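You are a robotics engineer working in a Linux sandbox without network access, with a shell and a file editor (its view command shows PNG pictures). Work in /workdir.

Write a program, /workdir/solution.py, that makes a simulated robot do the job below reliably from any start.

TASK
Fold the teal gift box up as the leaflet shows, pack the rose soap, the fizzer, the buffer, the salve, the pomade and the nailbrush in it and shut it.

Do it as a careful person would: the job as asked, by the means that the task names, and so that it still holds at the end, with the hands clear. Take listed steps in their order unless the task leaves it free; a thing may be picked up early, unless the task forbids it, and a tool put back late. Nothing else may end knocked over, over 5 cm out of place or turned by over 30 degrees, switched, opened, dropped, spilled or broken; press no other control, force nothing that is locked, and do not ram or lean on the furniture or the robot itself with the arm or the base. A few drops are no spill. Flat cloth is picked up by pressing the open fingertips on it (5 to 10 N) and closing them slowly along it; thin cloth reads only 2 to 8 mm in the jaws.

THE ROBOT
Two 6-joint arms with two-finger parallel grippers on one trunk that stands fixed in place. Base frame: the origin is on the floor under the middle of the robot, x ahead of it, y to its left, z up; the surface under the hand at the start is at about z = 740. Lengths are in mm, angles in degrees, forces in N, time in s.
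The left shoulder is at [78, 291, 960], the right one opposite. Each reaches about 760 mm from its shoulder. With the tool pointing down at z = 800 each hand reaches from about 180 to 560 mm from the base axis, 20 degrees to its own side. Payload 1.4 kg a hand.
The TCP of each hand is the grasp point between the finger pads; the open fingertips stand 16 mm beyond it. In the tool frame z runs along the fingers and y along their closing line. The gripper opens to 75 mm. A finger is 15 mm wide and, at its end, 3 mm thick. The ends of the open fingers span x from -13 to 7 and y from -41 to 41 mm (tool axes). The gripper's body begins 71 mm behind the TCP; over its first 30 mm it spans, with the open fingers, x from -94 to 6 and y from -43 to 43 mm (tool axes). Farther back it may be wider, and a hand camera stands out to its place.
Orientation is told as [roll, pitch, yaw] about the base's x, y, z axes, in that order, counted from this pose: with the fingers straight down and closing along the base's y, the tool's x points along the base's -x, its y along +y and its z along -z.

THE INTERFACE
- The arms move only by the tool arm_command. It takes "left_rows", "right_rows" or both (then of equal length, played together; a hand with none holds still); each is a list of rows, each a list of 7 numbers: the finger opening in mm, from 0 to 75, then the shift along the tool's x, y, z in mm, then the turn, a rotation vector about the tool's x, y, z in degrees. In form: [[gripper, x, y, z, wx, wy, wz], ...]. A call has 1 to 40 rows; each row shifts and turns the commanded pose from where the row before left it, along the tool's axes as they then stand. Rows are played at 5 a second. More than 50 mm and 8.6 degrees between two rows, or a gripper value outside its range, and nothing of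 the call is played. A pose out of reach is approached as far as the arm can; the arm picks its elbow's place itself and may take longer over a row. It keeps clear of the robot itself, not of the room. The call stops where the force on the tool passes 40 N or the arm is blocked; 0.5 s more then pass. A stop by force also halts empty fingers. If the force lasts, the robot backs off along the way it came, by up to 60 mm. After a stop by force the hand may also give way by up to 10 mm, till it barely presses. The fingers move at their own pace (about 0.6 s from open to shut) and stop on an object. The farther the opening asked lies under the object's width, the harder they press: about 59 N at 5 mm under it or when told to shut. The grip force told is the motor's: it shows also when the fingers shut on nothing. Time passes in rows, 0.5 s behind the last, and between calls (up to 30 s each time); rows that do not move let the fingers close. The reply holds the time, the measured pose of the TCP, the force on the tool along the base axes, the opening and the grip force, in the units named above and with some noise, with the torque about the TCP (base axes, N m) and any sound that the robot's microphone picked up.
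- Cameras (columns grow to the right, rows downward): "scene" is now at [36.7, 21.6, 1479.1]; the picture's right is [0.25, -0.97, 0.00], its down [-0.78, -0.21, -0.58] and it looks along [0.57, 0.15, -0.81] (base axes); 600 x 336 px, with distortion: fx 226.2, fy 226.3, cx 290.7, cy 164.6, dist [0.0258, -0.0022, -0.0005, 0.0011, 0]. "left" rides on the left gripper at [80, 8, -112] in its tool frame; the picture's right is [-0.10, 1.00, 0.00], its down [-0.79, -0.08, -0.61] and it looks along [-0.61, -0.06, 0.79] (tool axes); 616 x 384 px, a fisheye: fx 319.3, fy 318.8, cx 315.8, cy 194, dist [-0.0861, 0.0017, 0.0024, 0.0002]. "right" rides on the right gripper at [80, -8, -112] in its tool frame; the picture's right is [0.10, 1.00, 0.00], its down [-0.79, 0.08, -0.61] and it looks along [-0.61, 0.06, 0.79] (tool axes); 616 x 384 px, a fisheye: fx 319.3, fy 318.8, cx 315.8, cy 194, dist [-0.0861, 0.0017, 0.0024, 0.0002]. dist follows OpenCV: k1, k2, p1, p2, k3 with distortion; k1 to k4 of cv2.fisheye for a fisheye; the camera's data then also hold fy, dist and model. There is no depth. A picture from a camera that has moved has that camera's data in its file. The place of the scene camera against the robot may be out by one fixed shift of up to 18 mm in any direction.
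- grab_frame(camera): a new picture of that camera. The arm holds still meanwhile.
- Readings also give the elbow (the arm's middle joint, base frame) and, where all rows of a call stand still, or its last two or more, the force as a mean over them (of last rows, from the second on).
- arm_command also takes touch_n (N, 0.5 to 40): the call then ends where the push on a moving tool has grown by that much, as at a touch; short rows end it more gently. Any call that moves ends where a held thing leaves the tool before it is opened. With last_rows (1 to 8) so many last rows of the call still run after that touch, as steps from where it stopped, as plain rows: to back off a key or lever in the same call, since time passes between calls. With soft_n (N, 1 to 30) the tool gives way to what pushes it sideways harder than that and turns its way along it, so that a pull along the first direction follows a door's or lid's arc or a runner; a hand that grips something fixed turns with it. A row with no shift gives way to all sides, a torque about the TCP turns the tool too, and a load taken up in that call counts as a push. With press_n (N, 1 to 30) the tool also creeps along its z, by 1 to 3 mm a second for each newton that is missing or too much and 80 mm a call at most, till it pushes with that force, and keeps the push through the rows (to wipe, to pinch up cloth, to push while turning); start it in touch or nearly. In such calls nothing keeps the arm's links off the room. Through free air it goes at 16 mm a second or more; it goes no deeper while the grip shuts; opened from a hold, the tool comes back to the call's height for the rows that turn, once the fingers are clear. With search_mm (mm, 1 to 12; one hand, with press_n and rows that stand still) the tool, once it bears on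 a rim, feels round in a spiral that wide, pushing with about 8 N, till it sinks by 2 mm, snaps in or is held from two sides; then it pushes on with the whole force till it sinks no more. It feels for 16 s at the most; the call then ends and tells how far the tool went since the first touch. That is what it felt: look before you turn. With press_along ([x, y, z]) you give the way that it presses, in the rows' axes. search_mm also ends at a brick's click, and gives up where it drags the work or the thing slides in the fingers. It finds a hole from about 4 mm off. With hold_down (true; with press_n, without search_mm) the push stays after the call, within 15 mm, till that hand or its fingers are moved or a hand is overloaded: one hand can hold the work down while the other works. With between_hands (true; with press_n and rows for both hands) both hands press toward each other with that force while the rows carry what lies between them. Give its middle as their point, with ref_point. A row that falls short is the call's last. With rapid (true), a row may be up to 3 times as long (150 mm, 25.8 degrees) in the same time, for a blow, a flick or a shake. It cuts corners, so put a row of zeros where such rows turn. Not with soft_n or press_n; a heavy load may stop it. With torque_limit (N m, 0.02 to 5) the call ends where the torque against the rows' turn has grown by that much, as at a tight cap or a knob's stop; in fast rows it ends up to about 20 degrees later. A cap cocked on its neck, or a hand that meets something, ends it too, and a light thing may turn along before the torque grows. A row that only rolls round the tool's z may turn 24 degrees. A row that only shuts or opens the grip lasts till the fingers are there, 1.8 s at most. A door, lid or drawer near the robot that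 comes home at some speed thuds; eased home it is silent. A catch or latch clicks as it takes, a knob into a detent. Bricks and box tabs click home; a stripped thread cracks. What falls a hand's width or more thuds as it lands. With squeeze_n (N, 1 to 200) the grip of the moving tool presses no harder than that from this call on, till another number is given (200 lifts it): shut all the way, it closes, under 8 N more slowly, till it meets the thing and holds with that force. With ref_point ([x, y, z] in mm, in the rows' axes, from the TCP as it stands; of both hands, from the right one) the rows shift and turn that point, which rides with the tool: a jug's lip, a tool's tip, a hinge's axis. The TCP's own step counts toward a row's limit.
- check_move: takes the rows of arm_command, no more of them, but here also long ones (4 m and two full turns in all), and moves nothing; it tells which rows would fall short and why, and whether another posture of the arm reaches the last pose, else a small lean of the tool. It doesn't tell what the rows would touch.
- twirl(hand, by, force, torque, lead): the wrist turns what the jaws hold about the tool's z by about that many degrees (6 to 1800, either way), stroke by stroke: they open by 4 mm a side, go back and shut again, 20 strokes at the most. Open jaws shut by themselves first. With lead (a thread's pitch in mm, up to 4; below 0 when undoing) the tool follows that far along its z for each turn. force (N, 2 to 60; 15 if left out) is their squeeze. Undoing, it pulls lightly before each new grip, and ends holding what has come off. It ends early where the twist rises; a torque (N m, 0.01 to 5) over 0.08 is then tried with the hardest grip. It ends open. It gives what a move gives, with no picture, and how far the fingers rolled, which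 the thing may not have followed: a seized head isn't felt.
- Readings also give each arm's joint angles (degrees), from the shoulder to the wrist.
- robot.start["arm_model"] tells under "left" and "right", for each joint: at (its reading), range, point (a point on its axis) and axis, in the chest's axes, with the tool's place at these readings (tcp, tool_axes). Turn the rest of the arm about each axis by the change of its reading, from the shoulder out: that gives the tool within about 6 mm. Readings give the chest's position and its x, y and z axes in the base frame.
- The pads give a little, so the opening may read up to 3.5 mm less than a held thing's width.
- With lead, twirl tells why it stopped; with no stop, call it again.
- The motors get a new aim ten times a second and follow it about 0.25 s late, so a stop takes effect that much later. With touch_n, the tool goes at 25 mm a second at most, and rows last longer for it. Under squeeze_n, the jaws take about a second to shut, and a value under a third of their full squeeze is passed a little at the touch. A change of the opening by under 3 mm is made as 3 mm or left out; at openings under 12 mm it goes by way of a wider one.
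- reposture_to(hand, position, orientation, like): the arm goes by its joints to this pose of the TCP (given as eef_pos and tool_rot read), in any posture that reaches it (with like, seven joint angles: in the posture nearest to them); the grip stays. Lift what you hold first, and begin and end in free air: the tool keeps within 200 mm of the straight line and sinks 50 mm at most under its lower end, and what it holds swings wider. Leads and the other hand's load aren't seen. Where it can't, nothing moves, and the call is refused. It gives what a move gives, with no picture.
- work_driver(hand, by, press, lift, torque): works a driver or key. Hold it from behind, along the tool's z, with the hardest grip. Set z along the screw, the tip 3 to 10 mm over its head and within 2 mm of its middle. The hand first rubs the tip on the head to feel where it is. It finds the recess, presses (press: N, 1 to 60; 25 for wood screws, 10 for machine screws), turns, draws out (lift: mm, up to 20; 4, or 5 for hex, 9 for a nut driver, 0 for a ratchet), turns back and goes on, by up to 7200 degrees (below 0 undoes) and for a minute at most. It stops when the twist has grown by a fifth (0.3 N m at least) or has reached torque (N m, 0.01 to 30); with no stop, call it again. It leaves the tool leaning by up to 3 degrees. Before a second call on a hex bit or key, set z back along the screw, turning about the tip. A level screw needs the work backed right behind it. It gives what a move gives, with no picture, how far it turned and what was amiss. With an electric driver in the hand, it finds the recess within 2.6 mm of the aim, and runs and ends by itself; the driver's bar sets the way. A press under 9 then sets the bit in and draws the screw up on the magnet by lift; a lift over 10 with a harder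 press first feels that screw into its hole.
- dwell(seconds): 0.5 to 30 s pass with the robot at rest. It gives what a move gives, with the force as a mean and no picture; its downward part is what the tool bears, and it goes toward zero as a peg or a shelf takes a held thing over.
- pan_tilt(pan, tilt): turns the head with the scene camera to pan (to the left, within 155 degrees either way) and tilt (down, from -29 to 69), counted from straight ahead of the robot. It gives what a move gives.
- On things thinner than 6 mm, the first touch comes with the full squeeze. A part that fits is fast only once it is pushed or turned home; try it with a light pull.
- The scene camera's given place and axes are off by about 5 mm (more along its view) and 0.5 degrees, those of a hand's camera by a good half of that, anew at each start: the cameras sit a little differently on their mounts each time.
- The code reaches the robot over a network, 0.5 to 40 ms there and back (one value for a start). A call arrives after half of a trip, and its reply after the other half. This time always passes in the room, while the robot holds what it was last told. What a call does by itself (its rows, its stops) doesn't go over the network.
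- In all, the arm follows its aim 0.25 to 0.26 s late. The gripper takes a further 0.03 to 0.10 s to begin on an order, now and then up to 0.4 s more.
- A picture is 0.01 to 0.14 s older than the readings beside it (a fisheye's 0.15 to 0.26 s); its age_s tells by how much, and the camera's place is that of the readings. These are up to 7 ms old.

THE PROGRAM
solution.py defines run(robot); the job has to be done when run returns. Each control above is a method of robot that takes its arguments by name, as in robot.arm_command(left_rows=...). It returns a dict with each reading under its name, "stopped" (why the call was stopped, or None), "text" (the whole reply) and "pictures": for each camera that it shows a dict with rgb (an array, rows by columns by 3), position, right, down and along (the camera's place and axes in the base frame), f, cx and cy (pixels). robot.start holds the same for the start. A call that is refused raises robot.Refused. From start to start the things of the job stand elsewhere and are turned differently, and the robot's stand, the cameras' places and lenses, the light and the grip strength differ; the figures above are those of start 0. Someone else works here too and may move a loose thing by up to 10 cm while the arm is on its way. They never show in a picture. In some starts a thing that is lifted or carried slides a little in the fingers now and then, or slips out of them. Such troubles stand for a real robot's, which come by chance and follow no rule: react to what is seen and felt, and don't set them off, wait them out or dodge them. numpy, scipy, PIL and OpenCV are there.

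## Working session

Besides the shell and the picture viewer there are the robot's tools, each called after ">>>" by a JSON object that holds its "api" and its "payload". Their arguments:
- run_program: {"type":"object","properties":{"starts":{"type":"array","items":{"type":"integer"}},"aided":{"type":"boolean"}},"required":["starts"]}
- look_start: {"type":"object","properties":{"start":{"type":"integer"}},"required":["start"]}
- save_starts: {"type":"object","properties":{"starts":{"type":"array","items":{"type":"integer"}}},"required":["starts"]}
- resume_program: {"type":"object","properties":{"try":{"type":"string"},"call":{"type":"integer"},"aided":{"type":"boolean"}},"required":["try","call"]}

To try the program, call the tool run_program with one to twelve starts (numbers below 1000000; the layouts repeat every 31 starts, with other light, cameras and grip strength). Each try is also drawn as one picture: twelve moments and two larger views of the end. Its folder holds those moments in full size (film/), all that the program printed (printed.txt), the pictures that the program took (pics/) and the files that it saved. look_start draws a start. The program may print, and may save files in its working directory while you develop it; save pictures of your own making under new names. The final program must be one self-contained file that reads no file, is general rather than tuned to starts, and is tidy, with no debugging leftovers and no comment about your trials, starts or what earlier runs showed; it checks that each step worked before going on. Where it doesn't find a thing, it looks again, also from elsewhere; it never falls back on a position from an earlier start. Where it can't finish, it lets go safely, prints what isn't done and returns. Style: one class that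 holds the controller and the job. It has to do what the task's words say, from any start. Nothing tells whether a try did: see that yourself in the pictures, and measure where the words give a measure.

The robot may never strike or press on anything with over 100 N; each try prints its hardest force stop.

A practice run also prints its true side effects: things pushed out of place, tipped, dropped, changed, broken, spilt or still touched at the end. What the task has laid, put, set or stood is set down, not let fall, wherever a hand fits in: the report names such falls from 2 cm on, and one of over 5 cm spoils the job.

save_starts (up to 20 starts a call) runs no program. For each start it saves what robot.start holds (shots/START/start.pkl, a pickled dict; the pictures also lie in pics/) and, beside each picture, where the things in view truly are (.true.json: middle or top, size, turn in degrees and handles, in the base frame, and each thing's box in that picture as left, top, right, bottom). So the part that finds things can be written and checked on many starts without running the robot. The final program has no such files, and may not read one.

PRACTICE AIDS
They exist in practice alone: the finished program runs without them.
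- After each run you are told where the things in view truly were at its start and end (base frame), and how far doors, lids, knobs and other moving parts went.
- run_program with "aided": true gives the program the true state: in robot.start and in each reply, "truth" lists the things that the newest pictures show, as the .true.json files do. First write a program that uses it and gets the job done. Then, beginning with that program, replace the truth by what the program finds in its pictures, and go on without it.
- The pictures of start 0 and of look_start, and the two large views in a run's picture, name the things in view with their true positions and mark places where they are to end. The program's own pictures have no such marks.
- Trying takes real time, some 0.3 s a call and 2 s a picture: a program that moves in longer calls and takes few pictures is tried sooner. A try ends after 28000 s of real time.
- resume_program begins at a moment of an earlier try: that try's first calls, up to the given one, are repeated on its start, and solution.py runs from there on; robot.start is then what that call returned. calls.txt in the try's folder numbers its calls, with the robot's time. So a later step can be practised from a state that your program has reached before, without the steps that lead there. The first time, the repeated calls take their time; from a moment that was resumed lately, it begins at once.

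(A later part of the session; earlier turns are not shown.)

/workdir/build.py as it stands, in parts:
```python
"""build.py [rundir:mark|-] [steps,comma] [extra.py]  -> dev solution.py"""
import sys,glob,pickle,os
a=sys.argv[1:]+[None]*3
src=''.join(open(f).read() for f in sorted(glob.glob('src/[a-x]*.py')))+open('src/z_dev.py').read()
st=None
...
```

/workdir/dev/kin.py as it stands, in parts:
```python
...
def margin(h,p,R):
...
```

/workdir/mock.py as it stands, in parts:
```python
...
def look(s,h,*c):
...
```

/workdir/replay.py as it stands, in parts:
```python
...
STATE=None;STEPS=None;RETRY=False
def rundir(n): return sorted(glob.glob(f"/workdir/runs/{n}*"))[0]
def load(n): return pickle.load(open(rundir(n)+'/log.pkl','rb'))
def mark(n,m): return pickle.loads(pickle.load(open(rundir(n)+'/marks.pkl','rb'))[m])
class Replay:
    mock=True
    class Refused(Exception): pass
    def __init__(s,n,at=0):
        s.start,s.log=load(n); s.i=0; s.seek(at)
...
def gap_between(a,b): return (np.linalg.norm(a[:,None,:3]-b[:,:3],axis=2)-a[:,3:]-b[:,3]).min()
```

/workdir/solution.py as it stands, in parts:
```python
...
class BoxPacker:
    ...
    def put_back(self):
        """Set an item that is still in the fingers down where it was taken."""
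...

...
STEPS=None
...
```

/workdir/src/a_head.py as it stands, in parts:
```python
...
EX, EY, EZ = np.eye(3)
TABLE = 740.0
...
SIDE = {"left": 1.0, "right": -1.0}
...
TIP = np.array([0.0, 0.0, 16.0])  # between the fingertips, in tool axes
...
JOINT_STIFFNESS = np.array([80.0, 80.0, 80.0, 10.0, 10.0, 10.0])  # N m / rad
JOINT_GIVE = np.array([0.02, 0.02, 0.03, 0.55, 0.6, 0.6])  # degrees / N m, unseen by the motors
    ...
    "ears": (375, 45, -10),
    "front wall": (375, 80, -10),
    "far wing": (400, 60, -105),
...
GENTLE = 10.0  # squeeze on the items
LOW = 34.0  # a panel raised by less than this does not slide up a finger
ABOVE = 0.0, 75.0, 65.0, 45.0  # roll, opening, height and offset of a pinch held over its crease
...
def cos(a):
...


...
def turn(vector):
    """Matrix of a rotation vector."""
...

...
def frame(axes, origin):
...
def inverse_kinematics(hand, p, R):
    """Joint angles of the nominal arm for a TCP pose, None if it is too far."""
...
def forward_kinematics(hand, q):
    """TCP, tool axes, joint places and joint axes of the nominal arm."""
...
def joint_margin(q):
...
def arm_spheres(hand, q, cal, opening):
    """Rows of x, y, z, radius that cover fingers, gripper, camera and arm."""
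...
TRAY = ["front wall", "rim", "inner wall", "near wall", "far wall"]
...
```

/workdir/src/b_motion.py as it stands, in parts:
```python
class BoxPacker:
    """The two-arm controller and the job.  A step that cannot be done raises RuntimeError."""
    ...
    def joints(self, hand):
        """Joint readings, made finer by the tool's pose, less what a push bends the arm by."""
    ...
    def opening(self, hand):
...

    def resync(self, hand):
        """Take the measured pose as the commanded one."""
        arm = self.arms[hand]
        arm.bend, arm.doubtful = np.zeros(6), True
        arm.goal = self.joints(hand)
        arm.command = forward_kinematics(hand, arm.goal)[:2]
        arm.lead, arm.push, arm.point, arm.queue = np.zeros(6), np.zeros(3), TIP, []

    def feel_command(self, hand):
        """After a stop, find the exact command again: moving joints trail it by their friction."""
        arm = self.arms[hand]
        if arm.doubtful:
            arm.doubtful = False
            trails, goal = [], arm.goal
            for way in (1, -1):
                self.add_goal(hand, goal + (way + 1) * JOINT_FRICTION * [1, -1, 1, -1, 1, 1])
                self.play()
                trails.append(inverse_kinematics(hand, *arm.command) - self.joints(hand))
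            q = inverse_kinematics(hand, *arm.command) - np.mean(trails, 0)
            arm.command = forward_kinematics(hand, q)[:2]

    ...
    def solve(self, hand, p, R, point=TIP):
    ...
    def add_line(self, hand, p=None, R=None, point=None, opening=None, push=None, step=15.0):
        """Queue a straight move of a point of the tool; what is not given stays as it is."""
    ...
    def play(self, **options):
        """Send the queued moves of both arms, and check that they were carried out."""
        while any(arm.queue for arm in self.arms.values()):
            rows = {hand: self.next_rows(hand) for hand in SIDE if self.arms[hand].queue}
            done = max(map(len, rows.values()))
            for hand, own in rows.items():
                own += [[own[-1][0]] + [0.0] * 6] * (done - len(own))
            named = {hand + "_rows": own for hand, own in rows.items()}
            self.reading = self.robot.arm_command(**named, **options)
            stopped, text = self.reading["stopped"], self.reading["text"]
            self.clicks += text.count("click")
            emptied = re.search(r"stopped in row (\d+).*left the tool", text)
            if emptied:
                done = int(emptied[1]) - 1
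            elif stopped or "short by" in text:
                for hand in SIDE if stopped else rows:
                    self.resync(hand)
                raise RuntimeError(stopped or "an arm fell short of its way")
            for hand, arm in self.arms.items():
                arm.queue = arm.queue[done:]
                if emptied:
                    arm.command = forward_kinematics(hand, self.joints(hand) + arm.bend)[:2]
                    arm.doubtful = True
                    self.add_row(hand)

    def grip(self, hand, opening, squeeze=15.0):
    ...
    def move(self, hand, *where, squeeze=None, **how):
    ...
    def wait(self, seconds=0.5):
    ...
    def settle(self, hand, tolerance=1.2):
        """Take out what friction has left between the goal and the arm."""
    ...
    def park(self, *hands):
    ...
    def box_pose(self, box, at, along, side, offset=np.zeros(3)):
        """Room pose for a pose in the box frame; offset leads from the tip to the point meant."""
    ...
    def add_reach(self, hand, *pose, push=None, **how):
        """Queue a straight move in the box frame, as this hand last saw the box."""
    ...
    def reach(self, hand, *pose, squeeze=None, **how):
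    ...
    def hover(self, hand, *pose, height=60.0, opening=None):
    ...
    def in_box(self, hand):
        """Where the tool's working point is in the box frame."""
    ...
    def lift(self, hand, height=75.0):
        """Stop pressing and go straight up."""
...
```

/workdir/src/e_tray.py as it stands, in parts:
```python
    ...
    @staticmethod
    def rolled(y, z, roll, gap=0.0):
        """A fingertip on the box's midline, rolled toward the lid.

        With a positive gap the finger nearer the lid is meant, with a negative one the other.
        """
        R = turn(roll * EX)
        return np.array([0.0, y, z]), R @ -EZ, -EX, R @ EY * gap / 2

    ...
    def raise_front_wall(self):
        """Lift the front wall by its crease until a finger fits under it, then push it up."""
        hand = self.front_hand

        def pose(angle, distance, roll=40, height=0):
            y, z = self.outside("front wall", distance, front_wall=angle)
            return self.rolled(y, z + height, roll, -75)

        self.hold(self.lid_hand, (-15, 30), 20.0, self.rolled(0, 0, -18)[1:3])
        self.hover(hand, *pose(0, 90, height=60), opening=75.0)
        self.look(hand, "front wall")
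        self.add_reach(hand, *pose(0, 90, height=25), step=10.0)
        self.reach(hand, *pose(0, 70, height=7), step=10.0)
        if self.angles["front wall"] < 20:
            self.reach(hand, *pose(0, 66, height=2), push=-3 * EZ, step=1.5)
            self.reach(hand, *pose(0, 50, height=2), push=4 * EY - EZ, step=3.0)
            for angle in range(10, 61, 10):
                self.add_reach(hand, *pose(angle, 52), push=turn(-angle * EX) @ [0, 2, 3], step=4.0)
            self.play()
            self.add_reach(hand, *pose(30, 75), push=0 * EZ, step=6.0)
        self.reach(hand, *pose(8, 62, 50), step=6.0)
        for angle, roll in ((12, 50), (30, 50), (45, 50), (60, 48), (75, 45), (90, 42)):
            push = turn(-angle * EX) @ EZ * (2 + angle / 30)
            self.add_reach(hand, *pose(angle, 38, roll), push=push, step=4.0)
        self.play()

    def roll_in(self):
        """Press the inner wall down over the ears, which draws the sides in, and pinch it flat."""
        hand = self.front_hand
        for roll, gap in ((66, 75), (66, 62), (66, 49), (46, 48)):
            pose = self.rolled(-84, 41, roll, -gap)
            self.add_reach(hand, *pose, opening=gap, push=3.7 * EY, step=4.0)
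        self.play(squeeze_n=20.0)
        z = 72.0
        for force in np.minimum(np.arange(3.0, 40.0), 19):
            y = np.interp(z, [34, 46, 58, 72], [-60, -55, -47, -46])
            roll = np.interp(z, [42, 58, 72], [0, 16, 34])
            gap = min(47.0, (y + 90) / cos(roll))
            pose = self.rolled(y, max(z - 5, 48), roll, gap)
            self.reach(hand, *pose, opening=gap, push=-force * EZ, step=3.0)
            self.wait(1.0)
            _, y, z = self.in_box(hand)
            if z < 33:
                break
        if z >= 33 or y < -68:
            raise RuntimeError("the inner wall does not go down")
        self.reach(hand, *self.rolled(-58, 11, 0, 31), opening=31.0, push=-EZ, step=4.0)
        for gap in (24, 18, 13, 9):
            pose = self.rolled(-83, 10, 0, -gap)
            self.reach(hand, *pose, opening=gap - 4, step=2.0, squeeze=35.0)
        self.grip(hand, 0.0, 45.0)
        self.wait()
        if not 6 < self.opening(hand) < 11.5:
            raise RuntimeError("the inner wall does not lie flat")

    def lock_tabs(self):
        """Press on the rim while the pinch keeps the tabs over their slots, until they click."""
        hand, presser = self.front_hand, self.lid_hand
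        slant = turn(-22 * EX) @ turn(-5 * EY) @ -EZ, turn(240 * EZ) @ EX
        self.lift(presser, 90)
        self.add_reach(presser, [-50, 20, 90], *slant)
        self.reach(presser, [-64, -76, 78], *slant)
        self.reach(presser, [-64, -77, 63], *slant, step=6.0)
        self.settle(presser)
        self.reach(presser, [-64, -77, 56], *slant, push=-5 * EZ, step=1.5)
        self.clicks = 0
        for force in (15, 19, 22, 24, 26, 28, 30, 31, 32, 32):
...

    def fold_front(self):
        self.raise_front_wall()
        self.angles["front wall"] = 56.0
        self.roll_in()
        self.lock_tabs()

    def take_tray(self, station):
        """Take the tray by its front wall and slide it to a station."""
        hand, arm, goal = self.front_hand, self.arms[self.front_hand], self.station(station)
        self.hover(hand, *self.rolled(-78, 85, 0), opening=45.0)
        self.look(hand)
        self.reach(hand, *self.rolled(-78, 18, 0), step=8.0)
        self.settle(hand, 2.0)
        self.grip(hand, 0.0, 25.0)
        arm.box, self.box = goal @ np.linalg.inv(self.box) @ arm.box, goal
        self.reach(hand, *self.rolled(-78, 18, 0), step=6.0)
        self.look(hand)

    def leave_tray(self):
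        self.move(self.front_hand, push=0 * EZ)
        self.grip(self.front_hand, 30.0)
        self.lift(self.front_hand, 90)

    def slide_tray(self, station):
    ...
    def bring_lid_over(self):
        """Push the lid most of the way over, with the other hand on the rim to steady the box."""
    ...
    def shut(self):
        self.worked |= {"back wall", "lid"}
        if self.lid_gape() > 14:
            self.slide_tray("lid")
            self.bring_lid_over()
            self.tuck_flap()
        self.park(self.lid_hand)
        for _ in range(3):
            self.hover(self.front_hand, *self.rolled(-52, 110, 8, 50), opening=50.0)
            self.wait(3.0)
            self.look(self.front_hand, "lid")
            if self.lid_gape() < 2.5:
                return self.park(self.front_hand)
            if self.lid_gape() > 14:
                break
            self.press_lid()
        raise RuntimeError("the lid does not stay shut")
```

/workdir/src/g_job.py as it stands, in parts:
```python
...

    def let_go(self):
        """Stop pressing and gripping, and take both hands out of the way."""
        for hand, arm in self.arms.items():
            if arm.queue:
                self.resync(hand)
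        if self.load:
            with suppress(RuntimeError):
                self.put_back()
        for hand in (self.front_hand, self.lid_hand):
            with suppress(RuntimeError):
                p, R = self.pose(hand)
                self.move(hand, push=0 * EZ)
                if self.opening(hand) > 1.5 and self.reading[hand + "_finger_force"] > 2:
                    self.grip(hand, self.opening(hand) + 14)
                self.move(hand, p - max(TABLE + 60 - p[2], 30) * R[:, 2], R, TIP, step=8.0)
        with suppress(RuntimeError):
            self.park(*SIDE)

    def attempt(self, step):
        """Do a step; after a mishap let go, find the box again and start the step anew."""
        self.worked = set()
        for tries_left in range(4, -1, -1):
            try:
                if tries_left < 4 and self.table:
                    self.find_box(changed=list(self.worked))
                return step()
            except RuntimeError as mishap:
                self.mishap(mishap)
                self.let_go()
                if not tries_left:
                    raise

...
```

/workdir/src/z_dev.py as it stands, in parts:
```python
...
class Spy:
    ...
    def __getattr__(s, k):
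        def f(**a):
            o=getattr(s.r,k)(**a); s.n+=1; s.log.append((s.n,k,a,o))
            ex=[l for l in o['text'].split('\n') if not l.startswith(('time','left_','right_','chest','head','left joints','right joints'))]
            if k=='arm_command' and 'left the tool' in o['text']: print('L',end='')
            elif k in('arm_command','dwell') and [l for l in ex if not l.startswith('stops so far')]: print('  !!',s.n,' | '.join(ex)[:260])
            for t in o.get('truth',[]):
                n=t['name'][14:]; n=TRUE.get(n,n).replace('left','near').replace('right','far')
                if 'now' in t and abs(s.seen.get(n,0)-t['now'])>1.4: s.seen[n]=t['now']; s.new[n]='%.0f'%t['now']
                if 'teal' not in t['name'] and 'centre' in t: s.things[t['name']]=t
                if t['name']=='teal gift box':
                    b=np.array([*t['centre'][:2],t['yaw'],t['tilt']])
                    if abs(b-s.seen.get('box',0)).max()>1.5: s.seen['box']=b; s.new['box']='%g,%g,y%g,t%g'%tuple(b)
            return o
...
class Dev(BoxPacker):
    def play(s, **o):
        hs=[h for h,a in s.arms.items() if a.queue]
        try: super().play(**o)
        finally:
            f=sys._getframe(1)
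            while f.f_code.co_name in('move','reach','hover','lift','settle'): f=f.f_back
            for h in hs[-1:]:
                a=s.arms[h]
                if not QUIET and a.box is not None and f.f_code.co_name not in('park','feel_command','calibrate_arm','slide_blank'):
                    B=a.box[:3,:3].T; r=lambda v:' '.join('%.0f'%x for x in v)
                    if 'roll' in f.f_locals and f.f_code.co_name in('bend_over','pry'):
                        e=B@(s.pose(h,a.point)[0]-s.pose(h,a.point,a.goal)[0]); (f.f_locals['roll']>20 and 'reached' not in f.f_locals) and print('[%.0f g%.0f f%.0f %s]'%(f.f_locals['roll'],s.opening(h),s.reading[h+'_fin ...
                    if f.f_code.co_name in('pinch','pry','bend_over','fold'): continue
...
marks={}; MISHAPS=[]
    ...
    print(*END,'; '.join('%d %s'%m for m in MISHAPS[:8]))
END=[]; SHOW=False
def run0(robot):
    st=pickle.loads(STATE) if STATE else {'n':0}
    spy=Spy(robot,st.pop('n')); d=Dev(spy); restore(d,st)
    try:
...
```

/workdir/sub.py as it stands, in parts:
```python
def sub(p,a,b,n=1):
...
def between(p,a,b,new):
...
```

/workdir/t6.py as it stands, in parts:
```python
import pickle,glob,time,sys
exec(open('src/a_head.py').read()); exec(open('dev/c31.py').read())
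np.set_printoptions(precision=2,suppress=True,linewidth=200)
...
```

```bash
cd /workdir && cat > wr.py <<'EOF'
exec(open('/workdir/replay.py').read())
n=sys.argv[1]; M=pickle.load(open(rundir(n)+'/marks.pkl','rb')); st=pickle.loads(M[sys.argv[2]]); start,log=load(n)
C={h:st['arms'][h].command for h in SIDE}; out=[]
for c,k,a,o in log:
    if c<=st['n']: continue
    for h in SIDE:
        for r in a.get(h+'_rows',[]):
            p,R=C[h]; C[h]=p+R@r[1:4],R@turn(r[4:])
    if o.get('stopped') or 'left the tool' in o['text']: print('stop at',c); break
    if k not in('arm_command','dwell'): continue
    for h in SIDE:
        if h+'_rows' not in a: continue
        q=np.delete(o[h+'_joint angles'],2); p,R,pl,ax=forward_kinematics(h,q)
        tq=np.cross(ax,p-pl)@o[h+'_force']/1000+ax@o[h+'_moment']
        lag=inverse_kinematics(h,*C[h])-q; est=-np.degrees(tq/JOINT_STIFFNESS)
        print(c,h[0],lag,est,np.array(o[h+'_force']))
EOF
python3 - <<'EOF'
import pickle,glob
for n in ('080','082'):
    print(list(pickle.load(open(glob.glob(f'/workdir/runs/{n}*')[0]+'/marks.pkl','rb'))))
EOF
python3 wr.py 080 front | awk 'NR%3==0' | head -30
```

```text
['front', '502', '508', 'end']
['lk', '824', 'pack', '828', '836', '848', '862', '870', '874', '888', '896', '900', '913', '921', '926', '938', '948', '952', '967', '977', '981', '994', '1004', 'shut', '1010', '1018', '1025', '1038', '1063', '1070', '1076', '1084', '1091', '1104', '1111', '1118', 'end']
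504 l [-0.4  0.8 -0.3  0.1 -0.3 -0.3] [-0.7 -0.4 -1.5 -8.5  1.4  0.4] [-6.3  2.2  0.5]
511 r [ 0.3  0.3  0.6 -0.6  0.3  0.7] [ 0.3  0.6 -0.  -2.1  0.5  0.1] [-1.  -2.2  3.4]
514 r [ 1.4 -1.5 -0.4 -1.6 -3.9  1.5] [ 1.7 -0.7 -0.   2.  -7.4  1.9] [ 3.3 -5.3 -3.5]
517 r [ 1.2 -1.2 -0.2 -1.4 -1.9  1.2] [ 1.1 -0.7 -0.8 -2.  -4.4  1.9] [-0.7 -5.6 -1.9]
522 r [ 0.6  1.8  0.8 -0.2  4.5  0.2] [-0.2  1.  -0.5 -5.7  3.5  0.9] [-4.5 -2.8  5.4]
528 r [ 0.7  2.8  1.3 -0.4  6.3  0.2] [ 0.3  2.4  0.8 -3.4  4.7  0.3] [-2.2 -3.1 10. ]
534 r [ 0.6  3.5  2.1 -1.4  7.   0.1] [ 0.3  3.4  1.3 -4.1  5.5  0.7] [-1.9 -3.1 13.5]
540 r [ 0.5  4.4  2.4 -1.9  7.5 -0. ] [-0.2  4.   1.4 -6.3  7.5  0. ] [-3.6 -1.7 16.1]
546 r [ 0.4  4.9  2.9 -2.8  7.6  0.2] [-0.   4.6  1.6 -7.3  6.9  0.5] [-3.9 -2.7 18.2]
551 r [ 0.1  0.2  0.4 -0.6 -0.7  0.1] [ -0.1  -0.6  -1.8 -10.5  -1.9   1. ] [-6.2 -4.   1.5]
554 r [-0.1 -1.3  1.  -0.7 -0.8 -0.6] [ 0.1 -0.1  0.4  3.6 -0.1 -1.1] [ 1.9  1.2 -1.5]
558 l [ 0.5  0.8 -0.7  0.2  0.4  0.3] [-0.1 -0.2 -1.4 -7.4  1.   1.8] [-4.   5.5  1.4]
561 l [ 0.  -0.8 -0.2 -0.  -0.1  0.1] [ 0.1 -0.5 -0.   1.  -1.4 -0.1] [ 1.1 -1.2 -2.4]
564 r [-0.  -1.1  0.9 -0.3 -0.1  0.2] [ 0.1  0.3  0.9  5.7 -0.5 -0.5] [ 3.6  2.  -1.1]
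568 r [-0.  -1.1  0.9 -0.3 -0.1  0.4] [-0.2  0.4  0.7  3.4  0.5  0. ] [2.1 1.9 0.3]
572 r [ 0.1 -1.1  0.8 -0.2 -0.1  0.4] [ 0.   0.5  1.   5.2  0.4 -0.3] [ 3.2  1.9 -0.3]
576 r [-0.  -1.1  0.7 -0.  -0.1  0.4] [ 0.   0.3  0.7  4.3  0.4 -0.6] [ 2.2  1.5 -0.7]
580 l [-0.2 -1.   0.7  0.3 -0.3 -0.4] [ 0.1  0.2  1.1  5.8 -0.7 -1.1] [ 3.2 -3.6 -0.7]
583 r [ 0.  -1.5  0.   0.3 -0.3  0.4] [ 0.4 -0.3  0.3  4.1 -1.6  0.1] [ 2.8  0.  -2.1]
```

```bash
cd /workdir && cat > hg.py <<'EOF'
exec(open('/workdir/replay.py').read())
Z=np.zeros(21)
class R0:
    mock=True
def st(n):
    M=pickle.load(open(rundir(n)+'/marks.pkl','rb')); f=pickle.loads(M['front'])['n']
    k=sorted(int(k) for k in M if k.isdigit() and int(k)>f)[1]; s=pickle.loads(M[str(k)])
    d=BoxPacker.__new__(BoxPacker); d.__dict__.update(s); return d
D={n:st('083_start%d'%n) for n in (2,3,7,8,12)}
def cmd(d,h,pose,push):
    q=d.solve(h,*d.box_pose(d.box,*pose))
    if q is None: return None
    p,R,pl,ax=forward_kinematics(h,q); t=np.cross(ax,p+R@TIP-pl)@(d.box[:3,:3]@push)/1000
    return q+t*JOINT_GIVE+np.degrees(t/JOINT_STIFFNESS)
def test(d,xf,pitch,zf,x,lean,tilt,yaw,z,F):
    f=cmd(d,d.front_hand,([xf,-85,zf],turn(pitch*EY)@-EZ,-EX),0*EZ)
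    p=cmd(d,d.lid_hand,([x,-78,z],turn(-lean*EX)@turn(tilt*EY)@-EZ,turn(yaw*EZ)@EX),-F*EZ)
    if f is None or p is None: return -99,-99,-99
    A,B=arm_spheres(d.front_hand,f,Z,9),arm_spheres(d.lid_hand,p,Z,0)
    C=B[:-6]; deck=(np.hypot(np.maximum(C[:,0]-160,0),np.maximum(C[:,2]-893,0))-C[:,3]).min()
    return gap_between(A,B),deck,min(joint_margin(f),joint_margin(p))
if __name__=='__main__':
  for n,d in D.items():
    print(n,d.box[:2,3],[np.round(test(d,0,0,21 if n!=7 else 10,-64,22,-5,240,z,F)) for z,F in ((78,0),(63,0),(54,25),(54,30))])
EOF
python3 hg.py; grep -h -B1 "meet" runs/083_start{3,12}/trace.txt | cut -c1-200
```

```text
2 [379.6 -11.5] [array([ 21., 113.,  16.]), array([ 15., 106.,  16.]), array([40., 56., 17.]), array([51., 46., 18.])]
3 [379.7  -5. ] [array([14., 85., 16.]), array([18., 75., 16.]), array([52., 13., 18.]), array([61.,  2., 18.])]
7 [391.7 -20.3] [array([  0., 107.,  15.]), array([ 5., 97., 15.]), array([62., 35., 18.]), array([73., 23., 18.])]
8 [366.6 -20.4] [array([-4., 91.,  2.]), array([ 1., 79.,  2.]), array([66.,  5.,  5.]), array([81., -7.,  5.])]
12 [379.3 -20.6] [array([16., 90., 11.]), array([14., 81., 11.]), array([42., 25., 13.]), array([55., 14., 14.])]
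 . 596 lock_tabs l at -16 30 86 e -0 1 -3 F 0 2 5 g0/0 f0 
  !! 597 left hand out of reach, approached as far as the arm can: row 22 (row 22: the arm would meet the other arm; short by 13.0 mm and 0.0 degrees)
--
 . 698 lock_tabs l at -16 32 86 e -0 2 -4 F -0 1 3 g0/0 f6 inner wall=123
  !! 699 left hand out of reach, approached as far as the arm can: row 21 (row 21: the arm would meet the other arm; short by 10.0 mm and 0.0 degrees) | stops so far: 1, the hardest at 40 N
```

```bash
cd /workdir && cat > hg2.py <<'EOF'
__name__='x'
exec(open('/workdir/hg.py').read())
G={'fing':slice(0,48),'body':slice(48,60),'motor':slice(60,63),'stalk':slice(63,69),'cam':slice(69,70),'wrist':slice(70,72),'arm':slice(72,None)}
for n,d in D.items():
    f=cmd(d,d.front_hand,([0,-85,21 if n!=7 else 10],-EZ,-EX),0*EZ); p=cmd(d,d.lid_hand,([-64,-76,78],turn(-22*EX)@turn(-5*EY)@-EZ,turn(240*EZ)@EX),0*EZ)
    for cal in (0,1):
        A,B=arm_spheres('right',f,d.arms['right'].cal*cal,9),arm_spheres('left',p,d.arms['left'].cal*cal,0)
        o=sorted((round(gap_between(A[a],B[b])),ka,kb) for ka,a in G.items() for kb,b in G.items())[:6]
        print(n,'true' if cal else 'nom ',len(A),' '.join('%d:%s-%s'%t for t in o))
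    print('   ',d.arms['right'].cal[:9],d.arms['left'].cal[:9])
EOF
python3 hg2.py
```

```text
2 nom  86 22:body-fing 27:body-body 29:cam-cam 30:arm-wrist 30:stalk-body 31:cam-fing
2 true 86 17:cam-fing 23:stalk-fing 25:stalk-body 27:cam-body 29:body-fing 33:arm-wrist
    [ 0.9 -0.   0.8  2.3  1.2 -0.6 -1.1  5.7 -4.5] [ -0.7   0.4   0.6  -5.2   0.2  -0.5 -35.7   0.8   4.4]
3 nom  86 16:cam-fing 18:stalk-fing 25:stalk-body 26:body-fing 28:arm-wrist 29:cam-body
3 true 86 17:cam-fing 23:stalk-fing 25:stalk-body 27:cam-body 29:body-fing 33:arm-wrist
    [-0.7 -0.5  0.3  0.5 -1.2  2.3 10.3 -4.1 -0.7] [ 0.3  1.4 -0.6  1.  -0.1 -0.4 11.6 -3.  -1. ]
7 nom  86 2:cam-fing 11:stalk-fing 26:cam-body 28:stalk-body 34:arm-wrist 36:body-fing
7 true 86 15:cam-fing 19:stalk-fing 29:stalk-body 30:body-fing 30:cam-body 31:arm-wrist
    [ -0.8  -0.8   1.   -2.6  -1.9   0.8 -16.4  -0.1   1.1] [ 0.6  0.2 -0.1  3.5  1.5  0.4  2.6  0.6 -4.1]
8 nom  86 -2:cam-fing 9:stalk-fing 15:cam-body 20:stalk-body 39:body-fing 41:arm-wrist
8 true 86 17:cam-fing 23:stalk-fing 25:stalk-body 27:cam-body 29:body-fing 33:arm-wrist
    [-0.5  0.1  1.1 -2.3 -0.7 -1.9 -7.7 10.2  0.9] [ 0.  -0.5 -0.5  5.2  0.1 -2.9 16.4  6.1 -8.8]
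12 nom  86 18:arm-wrist 18:body-fing 18:stalk-body 18:stalk-fing 19:cam-fing 26:cam-body
12 true 86 17:cam-fing 23:stalk-fing 25:stalk-body 27:cam-body 29:body-fing 32:arm-wrist
    [-0.1 -0.8  0.5  1.9 -2.3  4.4  9.9  2.4 -5.1] [-1.  -0.2  0.2 -1.1 -2.3 -1.2 -4.6  9.   1.1]
```

```bash
cd /workdir && cat > hg3.py <<'EOF'
__name__='x'
exec(open('/workdir/hg.py').read())
res=[]
for xf,pitch,x,lean,tilt,yaw in product((-10,0,15,30),(-8,0,8),(-64,-72),(22,28),(-10,-5,0,5),(210,225,240,255,270)):
    bf=tr=dk=jm=aw=99
    for n in (2,3,8,12):
        d=D[n]; f=cmd(d,'right',([xf,-85,21],turn(pitch*EY)@-EZ,-EX),0*EZ); A=arm_spheres('right',f,Z,9); At=arm_spheres('right',f,d.arms['right'].cal,9)
        for z,F in ((68,0),(55,0),(54,28)):
            p=cmd(d,'left',([x,-78,z],turn(-lean*EX)@turn(tilt*EY)@-EZ,turn(yaw*EZ)@EX),-F*EZ)
            if p is None: jm=-99; continue
            B=arm_spheres('left',p,Z,0); jm=min(jm,joint_margin(p),joint_margin(f))
            bf=min(bf,gap_between(A[:63],B[:63])); aw=min(aw,gap_between(A[70:],B[60:]))
            if F: C=B[:-6]; dk=min(dk,(np.hypot(np.maximum(C[:,0]-160,0),np.maximum(C[:,2]-893,0))-C[:,3]).min())
            elif n==2: tr=min(tr,gap_between(At,arm_spheres('left',p,d.arms['left'].cal,0)))
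    res.append((min(bf-22,aw-18,tr-2,dk+12,3*jm+8),xf,pitch,x,lean,tilt,yaw,bf,aw,tr,dk,jm))
res.sort(reverse=True)
for r in res[:14]+[r for r in res if r[1:7]==(0,0,-64,22,-5,240)]: print(*['%.0f'%v for v in r])
print()
for r in [r for r in res if r[4]==22][:8]: print(*['%.0f'%v for v in r])
EOF
time python3 hg3.py
```

```text
16 30 8 -72 28 0 240 45 62 18 4 4
16 30 8 -72 28 5 240 38 56 18 23 5
16 30 8 -64 28 0 240 38 57 18 12 5
12 30 0 -72 28 0 240 34 49 18 4 4
11 15 8 -72 28 0 240 33 55 18 4 4
10 30 8 -64 28 5 240 32 51 19 31 6
8 30 0 -72 22 0 240 31 37 10 9 3
8 30 0 -64 22 -5 240 32 41 10 -2 2
7 30 8 -64 22 5 240 29 37 9 35 4
7 15 8 -72 22 0 240 31 40 9 9 3
7 15 8 -64 22 -5 240 32 44 9 -2 2
6 30 8 -64 22 -5 240 44 52 8 -2 2
6 30 8 -72 22 0 240 43 49 8 9 3
6 30 8 -72 22 5 240 35 41 8 28 3
-11 0 0 -64 22 -5 240 11 20 18 -2 2

8 30 0 -72 22 0 240 31 37 10 9 3
8 30 0 -64 22 -5 240 32 41 10 -2 2
7 30 8 -64 22 5 240 29 37 9 35 4
7 15 8 -72 22 0 240 31 40 9 9 3
7 15 8 -64 22 -5 240 32 44 9 -2 2
6 30 8 -64 22 -5 240 44 52 8 -2 2
6 30 8 -72 22 0 240 43 49 8 9 3
6 30 8 -72 22 5 240 35 41 8 28 3
real	0m20.334s
user	0m20.414s
sys	0m0.112s
```

```bash
cd /workdir && sed -i 's/product((-10,0,15,30),(-8,0,8),(-64,-72),(22,28),(-10,-5,0,5),(210,225,240,255,270))/product((40,50),(0,8),(-56,-64,-72),(0,8,14,20),(-8,-4,0,4),(210,225,240,255,270))/; s/if r\[4\]==22\]\[:8\]/if r[4]<=8][:8]+[r for r in res if r[4]==14][:6]/' hg3.py && python3 hg3.py
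```

```text
9 50 8 -72 20 0 240 58 52 11 11 2
9 50 8 -64 20 -4 240 58 53 11 4 2
9 50 8 -56 20 -8 240 58 55 11 -3 2
8 50 8 -72 20 -4 240 64 54 16 -4 1
8 40 8 -72 20 -4 240 56 54 10 -4 1
6 50 8 -72 20 4 240 53 47 8 26 3
6 50 8 -64 20 0 240 52 48 8 18 3
6 50 8 -72 14 -4 240 63 42 8 2 -0
6 50 0 -56 20 4 240 28 28 8 41 5
6 50 8 -56 20 -4 240 51 49 8 11 3
5 50 8 -64 14 -8 240 63 43 7 -5 -0
5 50 8 -72 20 0 225 40 41 7 -4 18
5 40 8 -72 20 0 240 50 48 7 11 2
5 40 8 -64 20 -4 240 50 49 7 4 2

-1 50 8 -72 8 -4 240 62 30 1 8 -2
-1 50 8 -72 8 -8 240 70 34 7 -5 -3
-2 50 8 -64 8 -8 240 63 32 0 2 -2
-3 40 8 -72 8 -8 240 61 34 -1 -5 -3
-4 50 8 -64 8 -8 225 47 22 -2 -12 13
-4 50 8 -72 8 -4 225 46 20 -2 -6 14
-7 50 8 -72 8 0 240 55 26 -5 22 -1
-7 50 8 -72 8 -8 225 53 27 3 -19 12
6 50 8 -72 14 -4 240 63 42 8 2 -0
5 50 8 -64 14 -8 240 63 43 7 -5 -0
1 50 8 -72 14 0 240 56 39 3 16 1
1 50 8 -64 14 -4 240 56 40 3 9 1
0 50 8 -72 14 -8 240 70 42 13 -12 -1
0 40 8 -72 14 -8 240 62 46 6 -12 -1
```

```bash
cd /workdir && sed -i 's/product((40,50),(0,8),(-56,-64,-72),(0,8,14,20),(-8,-4,0,4),(210,225,240,255,270))/product((35,45),(0,5),(-66,-72),(22,25),(-4,0),(232,240))/; s/^for r in res\[:14\].*/for r in res[:26]: print(*["%.0f"%v for v in r])/; /^for r in \[r for/d' hg3.py && python3 hg3.py
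```

```text
12 45 5 -72 25 0 240 52 59 14 7 3
11 35 0 -72 25 0 240 36 46 13 7 3
11 45 5 -66 25 0 240 47 56 13 12 4
11 45 0 -66 25 0 240 39 49 13 12 4
11 45 0 -72 25 0 240 44 53 13 7 3
11 35 5 -66 25 0 240 38 50 13 12 4
11 35 5 -72 25 0 240 43 54 13 7 3
10 35 0 -66 25 0 240 32 42 14 12 4
9 45 5 -66 25 -4 240 53 63 14 -3 3
9 45 0 -66 25 -4 240 45 55 13 -3 3
9 35 5 -66 25 -4 240 45 57 13 -3 3
9 35 0 -66 25 -4 240 37 50 14 -3 3
9 45 5 -72 25 0 232 41 53 11 -2 12
8 35 0 -66 22 0 240 30 36 11 15 3
8 45 5 -66 22 -4 240 52 55 10 0 2
7 45 5 -66 25 0 232 37 50 9 3 12
7 45 5 -72 22 0 240 51 53 9 9 3
7 45 0 -66 25 0 232 31 43 9 3 12
7 45 0 -72 25 0 232 35 47 9 -2 12
7 35 0 -72 22 0 240 35 41 9 9 3
7 35 5 -72 25 0 232 34 48 9 -2 12
7 35 5 -66 25 0 232 30 45 9 3 12
7 35 0 -66 22 -4 240 36 43 9 0 2
7 35 0 -72 25 0 232 29 40 10 -2 12
7 45 5 -72 22 -4 240 56 58 12 -5 2
7 45 0 -72 22 -4 240 50 52 9 -5 2
```

```bash
cd /workdir && python3 - <<'EOF'
from sub import *
# --- motion: keep the command of a loaded hand after a shortfall
between('src/b_motion.py','    def resync(self, hand):','    def feel_command','''    def resync(self, hand):
        """Take the measured pose as the commanded one."""
        arm = self.arms[hand]
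        arm.bend, arm.doubtful = np.zeros(6), True
        arm.goal = self.joints(hand)
        arm.command = forward_kinematics(hand, arm.goal)[:2]
        arm.lead, arm.push, arm.point, arm.queue = np.zeros(6), np.zeros(3), TIP, []

    def abandon(self, hand):
        """Drop a hand's queued moves; its command and its push stay as they are."""
        arm = self.arms[hand]
        arm.goal, arm.lead, arm.queue = self.joints(hand), np.zeros(6), []

''')
sub('src/b_motion.py','''                for hand in SIDE if stopped else rows:
                    self.resync(hand)
''','''                for hand, arm in self.arms.items():
                    self.abandon(hand)
                    arm.doubtful |= hand in rows
                    if stopped or hand in rows and np.linalg.norm(arm.push) < 4:
                        self.resync(hand)
''')
between('src/g_job.py','    def let_go(self):','    def attempt','''    def release(self, hand):
        """Stop pressing, open wide about the lower fingertip and draw back along the fingers."""
        self.move(hand, push=0 * EZ)
        p, R = self.pose(hand)
        gap, lower = self.opening(hand), np.clip(-5 * R[2, 1], -1, 1) * EY / 2
        if gap > 1.5 and p[2] < TABLE + 65:
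            p = p + R @ lower * gap
            wide = 32.0 if self.locked and hand == self.front_hand else 70.0
            for gap in np.linspace(gap, max(gap, wide), 6)[1:]:
                self.add_line(hand, p, R, TIP + lower * gap, gap)
            self.wait()
        p = self.pose(hand, q=self.arms[hand].goal)[0]
        self.move(hand, p - max(TABLE + 65 - p[2], 30) * R[:, 2], R, TIP, step=8.0)

    def let_go(self):
        """Stop pressing and gripping, and take both hands out of the way."""
        for hand in SIDE:
            self.abandon(hand)
        if self.load:
            with suppress(RuntimeError):
                self.put_back()
        for hand in sorted(SIDE, key=lambda hand: -self.pose(hand)[0][2]):
            with suppress(RuntimeError):
                self.release(hand)
        with suppress(RuntimeError):
            self.park(*SIDE)

''')
sub('src/g_job.py','''                self.add_line(hand, p, R, TIP + lower * gap, gap)
            self.wait()
''','''                self.add_line(hand, p, R, TIP + lower * gap, gap)
            self.play()
''')
# --- front wall work off the midline
sub('src/e_tray.py','''    def rolled(y, z, roll, gap=0.0):
        """A fingertip on the box's midline, rolled toward the lid.
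''','''    def rolled(y, z, roll, gap=0.0, x=0.0):
        """A fingertip at a place in the box frame, rolled toward the lid.
''')
sub('src/e_tray.py','return np.array([0.0, y, z]), R','return np.array([x, y, z]), R')
sub('src/e_tray.py','return self.rolled(y, z + height, roll, -75)','return self.rolled(y, z + height, roll, -75, ASIDE)')
sub('src/e_tray.py','(-15, 30), 20.0','(20, 30), 20.0')
between('src/e_tray.py','    def roll_in(self):','    def fold_front','''    def roll_in(self):
        """Press the inner wall down over the ears, which draws the sides in, and pinch it flat."""
        hand, pose = self.front_hand, partial(self.rolled, x=ASIDE)
        for roll, gap in ((66, 75), (66, 62), (66, 49), (46, 48)):
            self.add_reach(hand, *pose(-84, 41, roll, -gap), opening=gap, push=3.7 * EY, step=4.0)
        self.play(squeeze_n=20.0)
        z = 72.0
        for force in np.minimum(np.arange(3.0, 40.0), 19):
            y = np.interp(z, [34, 46, 58, 72], [-60, -55, -47, -46])
            roll = np.interp(z, [42, 58, 72], [0, 16, 34])
            gap = min(47.0, (y + 90) / cos(roll))
            down = pose(y, max(z - 5, 48), roll, gap)
            self.reach(hand, *down, opening=gap, push=-force * EZ, step=3.0)
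            self.wait(1.0)
            _, y, z = self.in_box(hand)
            if z < 33:
                break
        if z >= 33 or y < -68:
            raise RuntimeError("the inner wall does not go down")
        self.reach(hand, *pose(-58, 11, 0, 31), opening=31.0, push=-EZ, step=4.0)
        for gap in (24, 18, 13, 9):
            self.reach(hand, *pose(-83, 10, 0, -gap), opening=gap - 4, step=2.0, squeeze=35.0)
        self.grip(hand, 0.0, 45.0)
        self.wait()
        if not 6 < self.opening(hand) < 11.5:
            raise RuntimeError("the inner wall does not lie flat")
        self.angles.update({**dict.fromkeys(TRAY, 89.0), "rim": 57.0, "inner wall": 123.0})

    def lock_tabs(self):
        """Press on the rim while the pinch keeps the tabs over their slots, until they click."""
        hand, presser = self.front_hand, self.lid_hand
        slant = turn(-24 * EX) @ -EZ, turn(238 * EZ) @ EX
        self.lift(presser, 90)
        self.add_reach(presser, [-55, 20, 90], *slant)
        self.reach(presser, [-70, -66, 74], *slant)
        self.look(presser)
        self.clicks, seated = 0, False
        for force in (15, 19, 22, 24, 26, 27, 28, 29, 30, 31, 32, 32):
            if not seated:
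                self.reach(presser, [-70, -78, 64], *slant, step=6.0)
                self.settle(presser)
                self.add_reach(presser, [-70, -78, 52], *slant, step=1.5)
                self.move(presser, push=-5 * EZ, step=1.5)
            self.grip(hand, 0.0, 8.0)
            self.move(presser, push=-force * (EZ + 0.08 * self.box[:3, 1]), step=3.0)
            self.wait()
            self.grip(hand, 13.0)
            _, y, z = self.in_box(presser)
            seated = abs(y - 0.1 * force + 78) < 4.5 and z > 41 and self.clicks < 2
            if not seated:
                self.move(presser, push=0 * EZ)
            if self.clicks >= 2:
                break
        else:
            raise RuntimeError("the tabs do not click home")
        self.locked = dict.fromkeys(TRAY, 89.5)
        self.angles.update(self.locked)
        self.add_reach(presser, [-70, -72, 68], *slant)
        self.reach(presser, [-60, -20, 110], *slant)
        self.grip(hand, 40.0)
        self.park(presser)
        self.lift(hand, 85)

''')
sub('src/e_tray.py','''    def fold_front(self):
        self.raise_front_wall()
        self.angles["front wall"] = 56.0
        self.roll_in()
        self.lock_tabs()
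''','''    def fold_front(self):
        if not self.locked:
            self.raise_front_wall()
            self.angles["front wall"] = 56.0
            self.roll_in()
            self.lock_tabs()

    def square_rim(self):
        """Press the rim flat: the tabs hold it with some play, which handling the tray uses up."""
        hand = self.front_hand
        slant = -EZ, turn(-40 * EZ) @ -EX
        self.hover(hand, [0, -78, 80], *slant, opening=0.0)
        self.look(hand)
        self.reach(hand, [0, -77.5, 60], *slant, step=6.0)
        self.settle(hand)
        self.add_reach(hand, [0, -77.5, 50], *slant, step=1.5)
        self.move(hand, push=-5 * EZ, step=1.5)
        for force in (15, 22, 27, 30):
            self.move(hand, push=-force * EZ, step=3.0)
            if abs(self.in_box(hand)[1] + 77.5) > 4:
                break
        self.lift(hand, 80)
''')
sub('src/e_tray.py','''            self.slide_tray("lid")
            self.bring_lid_over()''','''            self.slide_tray("lid")
            self.square_rim()
            self.bring_lid_over()''')
sub('src/a_head.py','"front wall": (375, 80, -10)','"front wall": (380, 80, -10)')
sub('src/a_head.py','LOW = 34.0','ASIDE = 45.0  # x at which one hand works the front wall, to leave room for the other\nLOW = 34.0')
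# --- harness
sub('src/z_dev.py',"o=getattr(s.r,k)(**a); s.n+=1; s.log.append((s.n,k,a,o))","o=getattr(s.r,k)(**a); s.n+=1; s.log.append((s.n,k,a,{**o,'pictures':{c:{**p,'rgb':cv2.imencode('.jpg',np.uint8(p['rgb']),[1,97,cv2.IMWRITE_JPEG_SAMPLING_FACTOR,cv2.IMWRITE_JPEG_SAMPLING_FACTOR_444])[1]} for c,p in o['pictures'].items()} if k=='grab_frame' else {}}))")
sub('src/z_dev.py',"(f.f_locals['roll']>20 and 'reached' not in f.f_locals) and print(","print(")
sub('src/z_dev.py',"'[%.0f g%.0f f%.0f %s]'%(f.f_locals['roll'],s.opening(h),s.reading[h+'_finger_force'],","'[%.0f g%.0f f%.0f e%s %s]'%(f.f_locals['roll'],s.opening(h),s.reading[h+'_finger_force'],r(e),")
sub('src/z_dev.py',"    st=pickle.loads(STATE) if STATE else {'n':0}\n","""    global STATE,STEPS
    if STATES: STATE,STEPS=min(STATES,key=lambda e:abs(pickle.loads(e[0])['reading']['time']-robot.start['time'])+abs(np.subtract(pickle.loads(e[0])['reading']['left_eef_pos'],robot.start['left_eef_pos'])).sum())
    st=pickle.loads(STATE) if STATE else {'n':0}
""")
sub('src/z_dev.py',"END=[]; SHOW=False","END=[]; SHOW=False; STATES=[]")
sub('replay.py',"def load(n): return pickle.load(open(rundir(n)+'/log.pkl','rb'))","""def load(n):
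    start,log=pickle.load(open(rundir(n)+'/log.pkl','rb'))
    for l in log:
        for p in l[3].get('pictures',{}).values():
            if p['rgb'].ndim<3: p['rgb']=cv2.imdecode(p['rgb'],1)
    return start,log""")
open('build.py','w').write('''"""build.py [run:mark:steps,comma ...] [extra.py]  -> dev solution.py"""
import sys,glob,pickle,os
src=''.join(open(f).read() for f in sorted(glob.glob('src/[a-x]*.py')))+open('src/z_dev.py').read()
S=[];extra=''
for a in sys.argv[1:]:
    if a.endswith('.py'): extra=open(a).read(); continue
    d,m,steps=a.split(':'); d=glob.glob(f'runs/{d}*')[0]; st=pickle.load(open(d+'/marks.pkl','rb'))[m]; print('resume',os.path.basename(d),'call',pickle.loads(st)['n'])
    S.append((st,steps.split(',')))
src+=f"\\nRETRY={os.environ.get('RETRY','1')!='0'}\\nSTEPS={S[0][1] if S else None}\\n{extra}\\nSTATE={S[0][0] if S else None!r}\\nSTATES={S if len(S)>1 else []!r}\\n"
open('solution.py','w').write(src)
''')
EOF
sed -i "s/Dev.in_box=lambda s,h:.*/Dev.in_box=lambda s,h:BoxPacker.in_box(s,h)*(sys._getframe(1).f_code.co_name!='roll_in')/" mock.py
for s in 2 8 12; do python3 build.py 083_start$s:front:front,square_rim; N=14 python3 mock.py $s; done
```

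```text
== clear_table 36 z-4 p-22 g0/28 f0# nai l [330 322] > [470 370] p-22  r19/20 z-4
 z-4 p14 g0/42 f0# pom l [540 148] > [400 370] p14  r20/20 z-4
 z-4 p14 g0/24 f0# buf l [571 340] > [330 410] p14  r20/16 z-4
 z-4 p38 g0/36 f0# sal r [ 697 -213] > [ 330 -360] p38  r14/12 z-4
 p8 g0/24 f0# buf l [330 410] > [430  28] p8  r17/14 . 508 go_above l at 40 111 73 e -0 -0 -0 F 0 0 0 g0/0 f0 
 p2 g0/42 f0# pom l [400 370] > [375  33] p2  r20/16 . 526 go_above l at -0 34 73 e -0 -0 -0 F 0 -0 0 g0/0 f0 
 p8 g0/28 f0# nai l [470 370] > [320  27] p8  r17/10 . 544 go_above l at -55 30 73 e -0 0 -0 F 0 -0 0 g0/0 f0 
 p8 g0/36 f0# fiz r [ 527 -429] > [429 -35] p8  r19/4 . 563 go_above r at 54 -38 73 e -0 0 -0 F 0 -0 -0 g0/0 f0 
 p8 g0/34 f0# ros r [ 428 -426] > [375 -29] p8  r20/14 . 581 go_above r at -0 -32 73 e -0 0 -0 F 0 -0 -0 g0/0 f0 
 p8 g0/36 f0# sal r [ 330 -360] > [321 -35] p8  r15/4 . 599 go_above r at -54 -38 73 e -0 0 -0 F 0 -0 -0 g0/0 f0 
c295 {right box: (-4, 21, rim)} [roll_in:1323, fold_front:1379]
c304 {hands: 11} [lock_tabs:1352, fold_front:1380]
c307 {hands: 16, right box: (-3, 45, inner wall)} [lock_tabs:1358, fold_front:1380]
c308 {hands: 16} [lock_tabs:1359, fold_front:1380]
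c309 {hands: 17, right box: (-3, 45, inner wall)} [lock_tabs:1361, fold_front:1380]
c311 {hands: 17} [lock_tabs:1359, fold_front:1380]
c312 {hands: 17, right box: (-3, 45, inner wall)} [lock_tabs:1361, fold_front:1380]
c313 {hands: 18} [lock_tabs:1366, fold_front:1380]
c382 {left table: 19} [pry:1182, pinch:1163]
c383 {left table: 21} [pinch:1169, fold:1213 far wing]
c453 {right box: (-2, 16, front wall)} [raise_back_wall:1441, attempt:1836]
c454 {left box: (1, 16, flap)} [raise_back_wall:1443, attempt:1836]
c455 {right box: (-2, 28, inner wall)} [raise_back_wall:1445, attempt:1836]
c607 {right box: (2, 17, flap)} [tuck_flap:1527, shut:1554]
calls 615 time 1182 warnings 16
resume 083_start8 call 581
c10 {right box: (-4, 21, rim)} [roll_in:1344, fold_front:1406]
c19 {hands: 14} [lock_tabs:1373, fold_front:1407]
c22 {hands: 4, right box: (-4, 31, front wall)} [lock_tabs:1382, fold_front:1407]
c23 {hands: 5} [lock_tabs:1383, fold_front:1407]
c24 {hands: 6, right box: (2, 31, front wall)} [lock_tabs:1385, fold_front:1407]
c26 {hands: 6} [lock_tabs:1383, fold_front:1407]
c27 {hands: 7, right box: (2, 31, front wall)} [lock_tabs:1385, fold_front:1407]
c28 {hands: 4} [lock_tabs:1389, fold_front:1407]
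calls 42 time 1252 warnings 8
resume 083_start12 call 648
c10 {right box: (-4, 21, rim)} [roll_in:1344, fold_front:1406]
c19 {hands: 14} [lock_tabs:1373, fold_front:1407]
c22 {hands: 4, right box: (-4, 31, front wall)} [lock_tabs:1382, fold_front:1407]
c23 {hands: 4} [lock_tabs:1383, fold_front:1407]
c24 {hands: 5, right box: (2, 31, front wall)} [lock_tabs:1385, fold_front:1407]
c26 {hands: 6} [lock_tabs:1383, fold_front:1407]
c27 {hands: 6, right box: (2, 31, front wall)} [lock_tabs:1385, fold_front:1407]
c28 {hands: 4} [lock_tabs:1389, fold_front:1407]
calls 40 time 1386 warnings 8Traceback (most recent call last):
  File "/workdir/build.py", line 7, in <module>
    d,m,steps=a.split(':'); d=glob.glob(f'runs/{d}*')[0]; st=pickle.load(open(d+'/marks.pkl','rb'))[m]; print('resume',os.path.basename(d),'call',pickle.loads(st)['n'])
                                                             ~~~~~~~~~~~~~~~~~~~~~~~~~~~~~~~~~~~~~~^^^
KeyError: 'front'
```

```bash
cd /workdir && sed -i "s#glob.glob(f'runs/{d}\*')\[0\]#sorted(glob.glob(f'runs/{d}*'))[0]#" build.py && cat > hg3.py <<'EOF'
__name__='x'
exec(open('/workdir/hg.py').read())
res=[]
for xf,pitch,x,lean,tilt,yaw in product((15,30,45,55),(0,6,12),(-70,-78),(22,26),(-4,0,4),(232,240)):
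    bf=tr=dk=jm=aw=99
    for n,zf in ((2,21),(2,9),(3,21),(8,21),(12,21)):
        d=D[n]; f=cmd(d,'right',([xf,-85,zf],turn(pitch*EY)@-EZ,-EX),0*EZ); A=arm_spheres('right',f,Z,9); At=arm_spheres('right',f,d.arms['right'].cal,9)
        for z,F in ((64,0),(52,0),(52,28)):
            p=cmd(d,'left',([x,-78,z],turn(-lean*EX)@turn(tilt*EY)@-EZ,turn(yaw*EZ)@EX),-F*EZ)
            if p is None: jm=-99; continue
            B=arm_spheres('left',p,Z,0); jm=min(jm,joint_margin(p),joint_margin(f))
            bf=min(bf,gap_between(A[:63],B[:63])); aw=min(aw,gap_between(A[70:],B[60:]))
            if F: C=B[:-6]; dk=min(dk,(np.hypot(np.maximum(C[:,0]-160,0),np.maximum(C[:,2]-893,0))-C[:,3]).min())
            elif n==2: tr=min(tr,gap_between(At,arm_spheres('left',p,d.arms['left'].cal,0)))
    res.append((min(bf-26,aw-22,tr,dk+14,3*jm+10),xf,pitch,x,lean,tilt,yaw,bf,aw,tr,dk,jm))
res.sort(reverse=True)
for r in res[:16]: print(*['%.0f'%v for v in r])
EOF
python3 hg3.py
```

```text
23 55 12 -70 26 4 240 63 54 23 23 4
21 55 12 -70 26 0 240 68 56 27 8 4
21 45 12 -70 26 0 240 60 62 22 8 4
20 55 12 -70 26 4 232 52 60 20 13 13
20 55 12 -78 22 4 232 57 54 20 9 11
20 55 12 -78 26 4 240 70 55 27 15 3
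20 45 12 -78 26 4 240 62 60 22 15 3
19 55 12 -78 26 4 232 58 64 25 5 12
19 45 12 -78 26 4 232 50 61 19 5 12
19 55 6 -70 26 0 240 60 69 19 8 4
19 55 6 -78 26 4 240 62 68 19 15 3
18 45 12 -70 26 4 240 55 60 18 23 4
18 55 12 -70 22 0 240 66 47 22 11 3
18 55 12 -78 22 4 240 68 45 22 18 3
17 55 12 -70 22 4 240 61 45 17 26 4
16 55 6 -78 26 4 232 50 62 16 5 12
```

```bash
cd /workdir && cat > hg4.py <<'EOF'
__name__='x'
exec(open('/workdir/hg.py').read())
s=pickle.loads(pickle.load(open('runs/083_start28/marks.pkl','rb'))['near_wall']); d=BoxPacker.__new__(BoxPacker); d.__dict__.update(s); D[28]=d
s=mark('075_start9','clear_table') if 'clear_table' in pickle.load(open('runs/075_start9/marks.pkl','rb')) else mark('076_start9','clear_table'); d=BoxPacker.__new__(BoxPacker); d.__dict__.update(s); D[9]=d
for n,d in D.items():
    m=SIDE[d.lid_hand]
    for by in (-10,-40):
        d.box=frame(np.diag([1,m,1]),[428,by*m,740]); o=[]
        for xf,pitch in ((0,0),(42,0),(42,6),(42,12),(55,6)):
            o.append(d.margin(d.front_hand,[xf,-85,10],turn(pitch*EY)@-EZ,-EX))
        o.append(d.margin(d.front_hand,*d.rolled(-84,41,66,-75,42))); o.append(d.margin(d.front_hand,*d.rolled(-150,5,50,-75,42)))
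        o.append(d.margin(d.lid_hand,[-72,-78,52],turn(-24*EX)@-EZ,turn(238*EZ)@EX))
        print(n,by,np.round(o),end='  ')
    print()
EOF
python3 hg4.py
```

```text
2 -10 [ 39.  30.  16. -99.   2.  21.  36.  21.]  2 -40 [42. 33. 21. -3. 16. 20. 36. 18.]  
3 -10 [ 39.  31.  18. -99.  12.  24.  39.  17.]  3 -40 [42. 34. 22.  7. 18. 23. 39. 14.]  
7 -10 [ 32.  21. -99. -99. -99.  24.  39.  19.]  7 -40 [ 35.  25.   9. -99. -99.  23.  38.  16.]  
8 -10 [ 35.  25.  10. -99. -99.  23.  38.  13.]  8 -40 [ 37.  28.  15. -99.   9.  22.  38.  11.]  
12 -10 [ 41.  32.  20. -99.  14.  24.  40.  17.]  12 -40 [43. 35. 24.  9. 19. 24. 40. 14.]  
28 -10 [ 38.  29.  16. -99.  10.  23.  39.  18.]  28 -40 [41. 32. 20.  5. 16. 23. 39. 15.]  
9 -10 [ 37.  28.  15. -99.   8.  21.  36.  20.]  9 -40 [39. 31. 19.  2. 14. 20. 36. 17.]  
```

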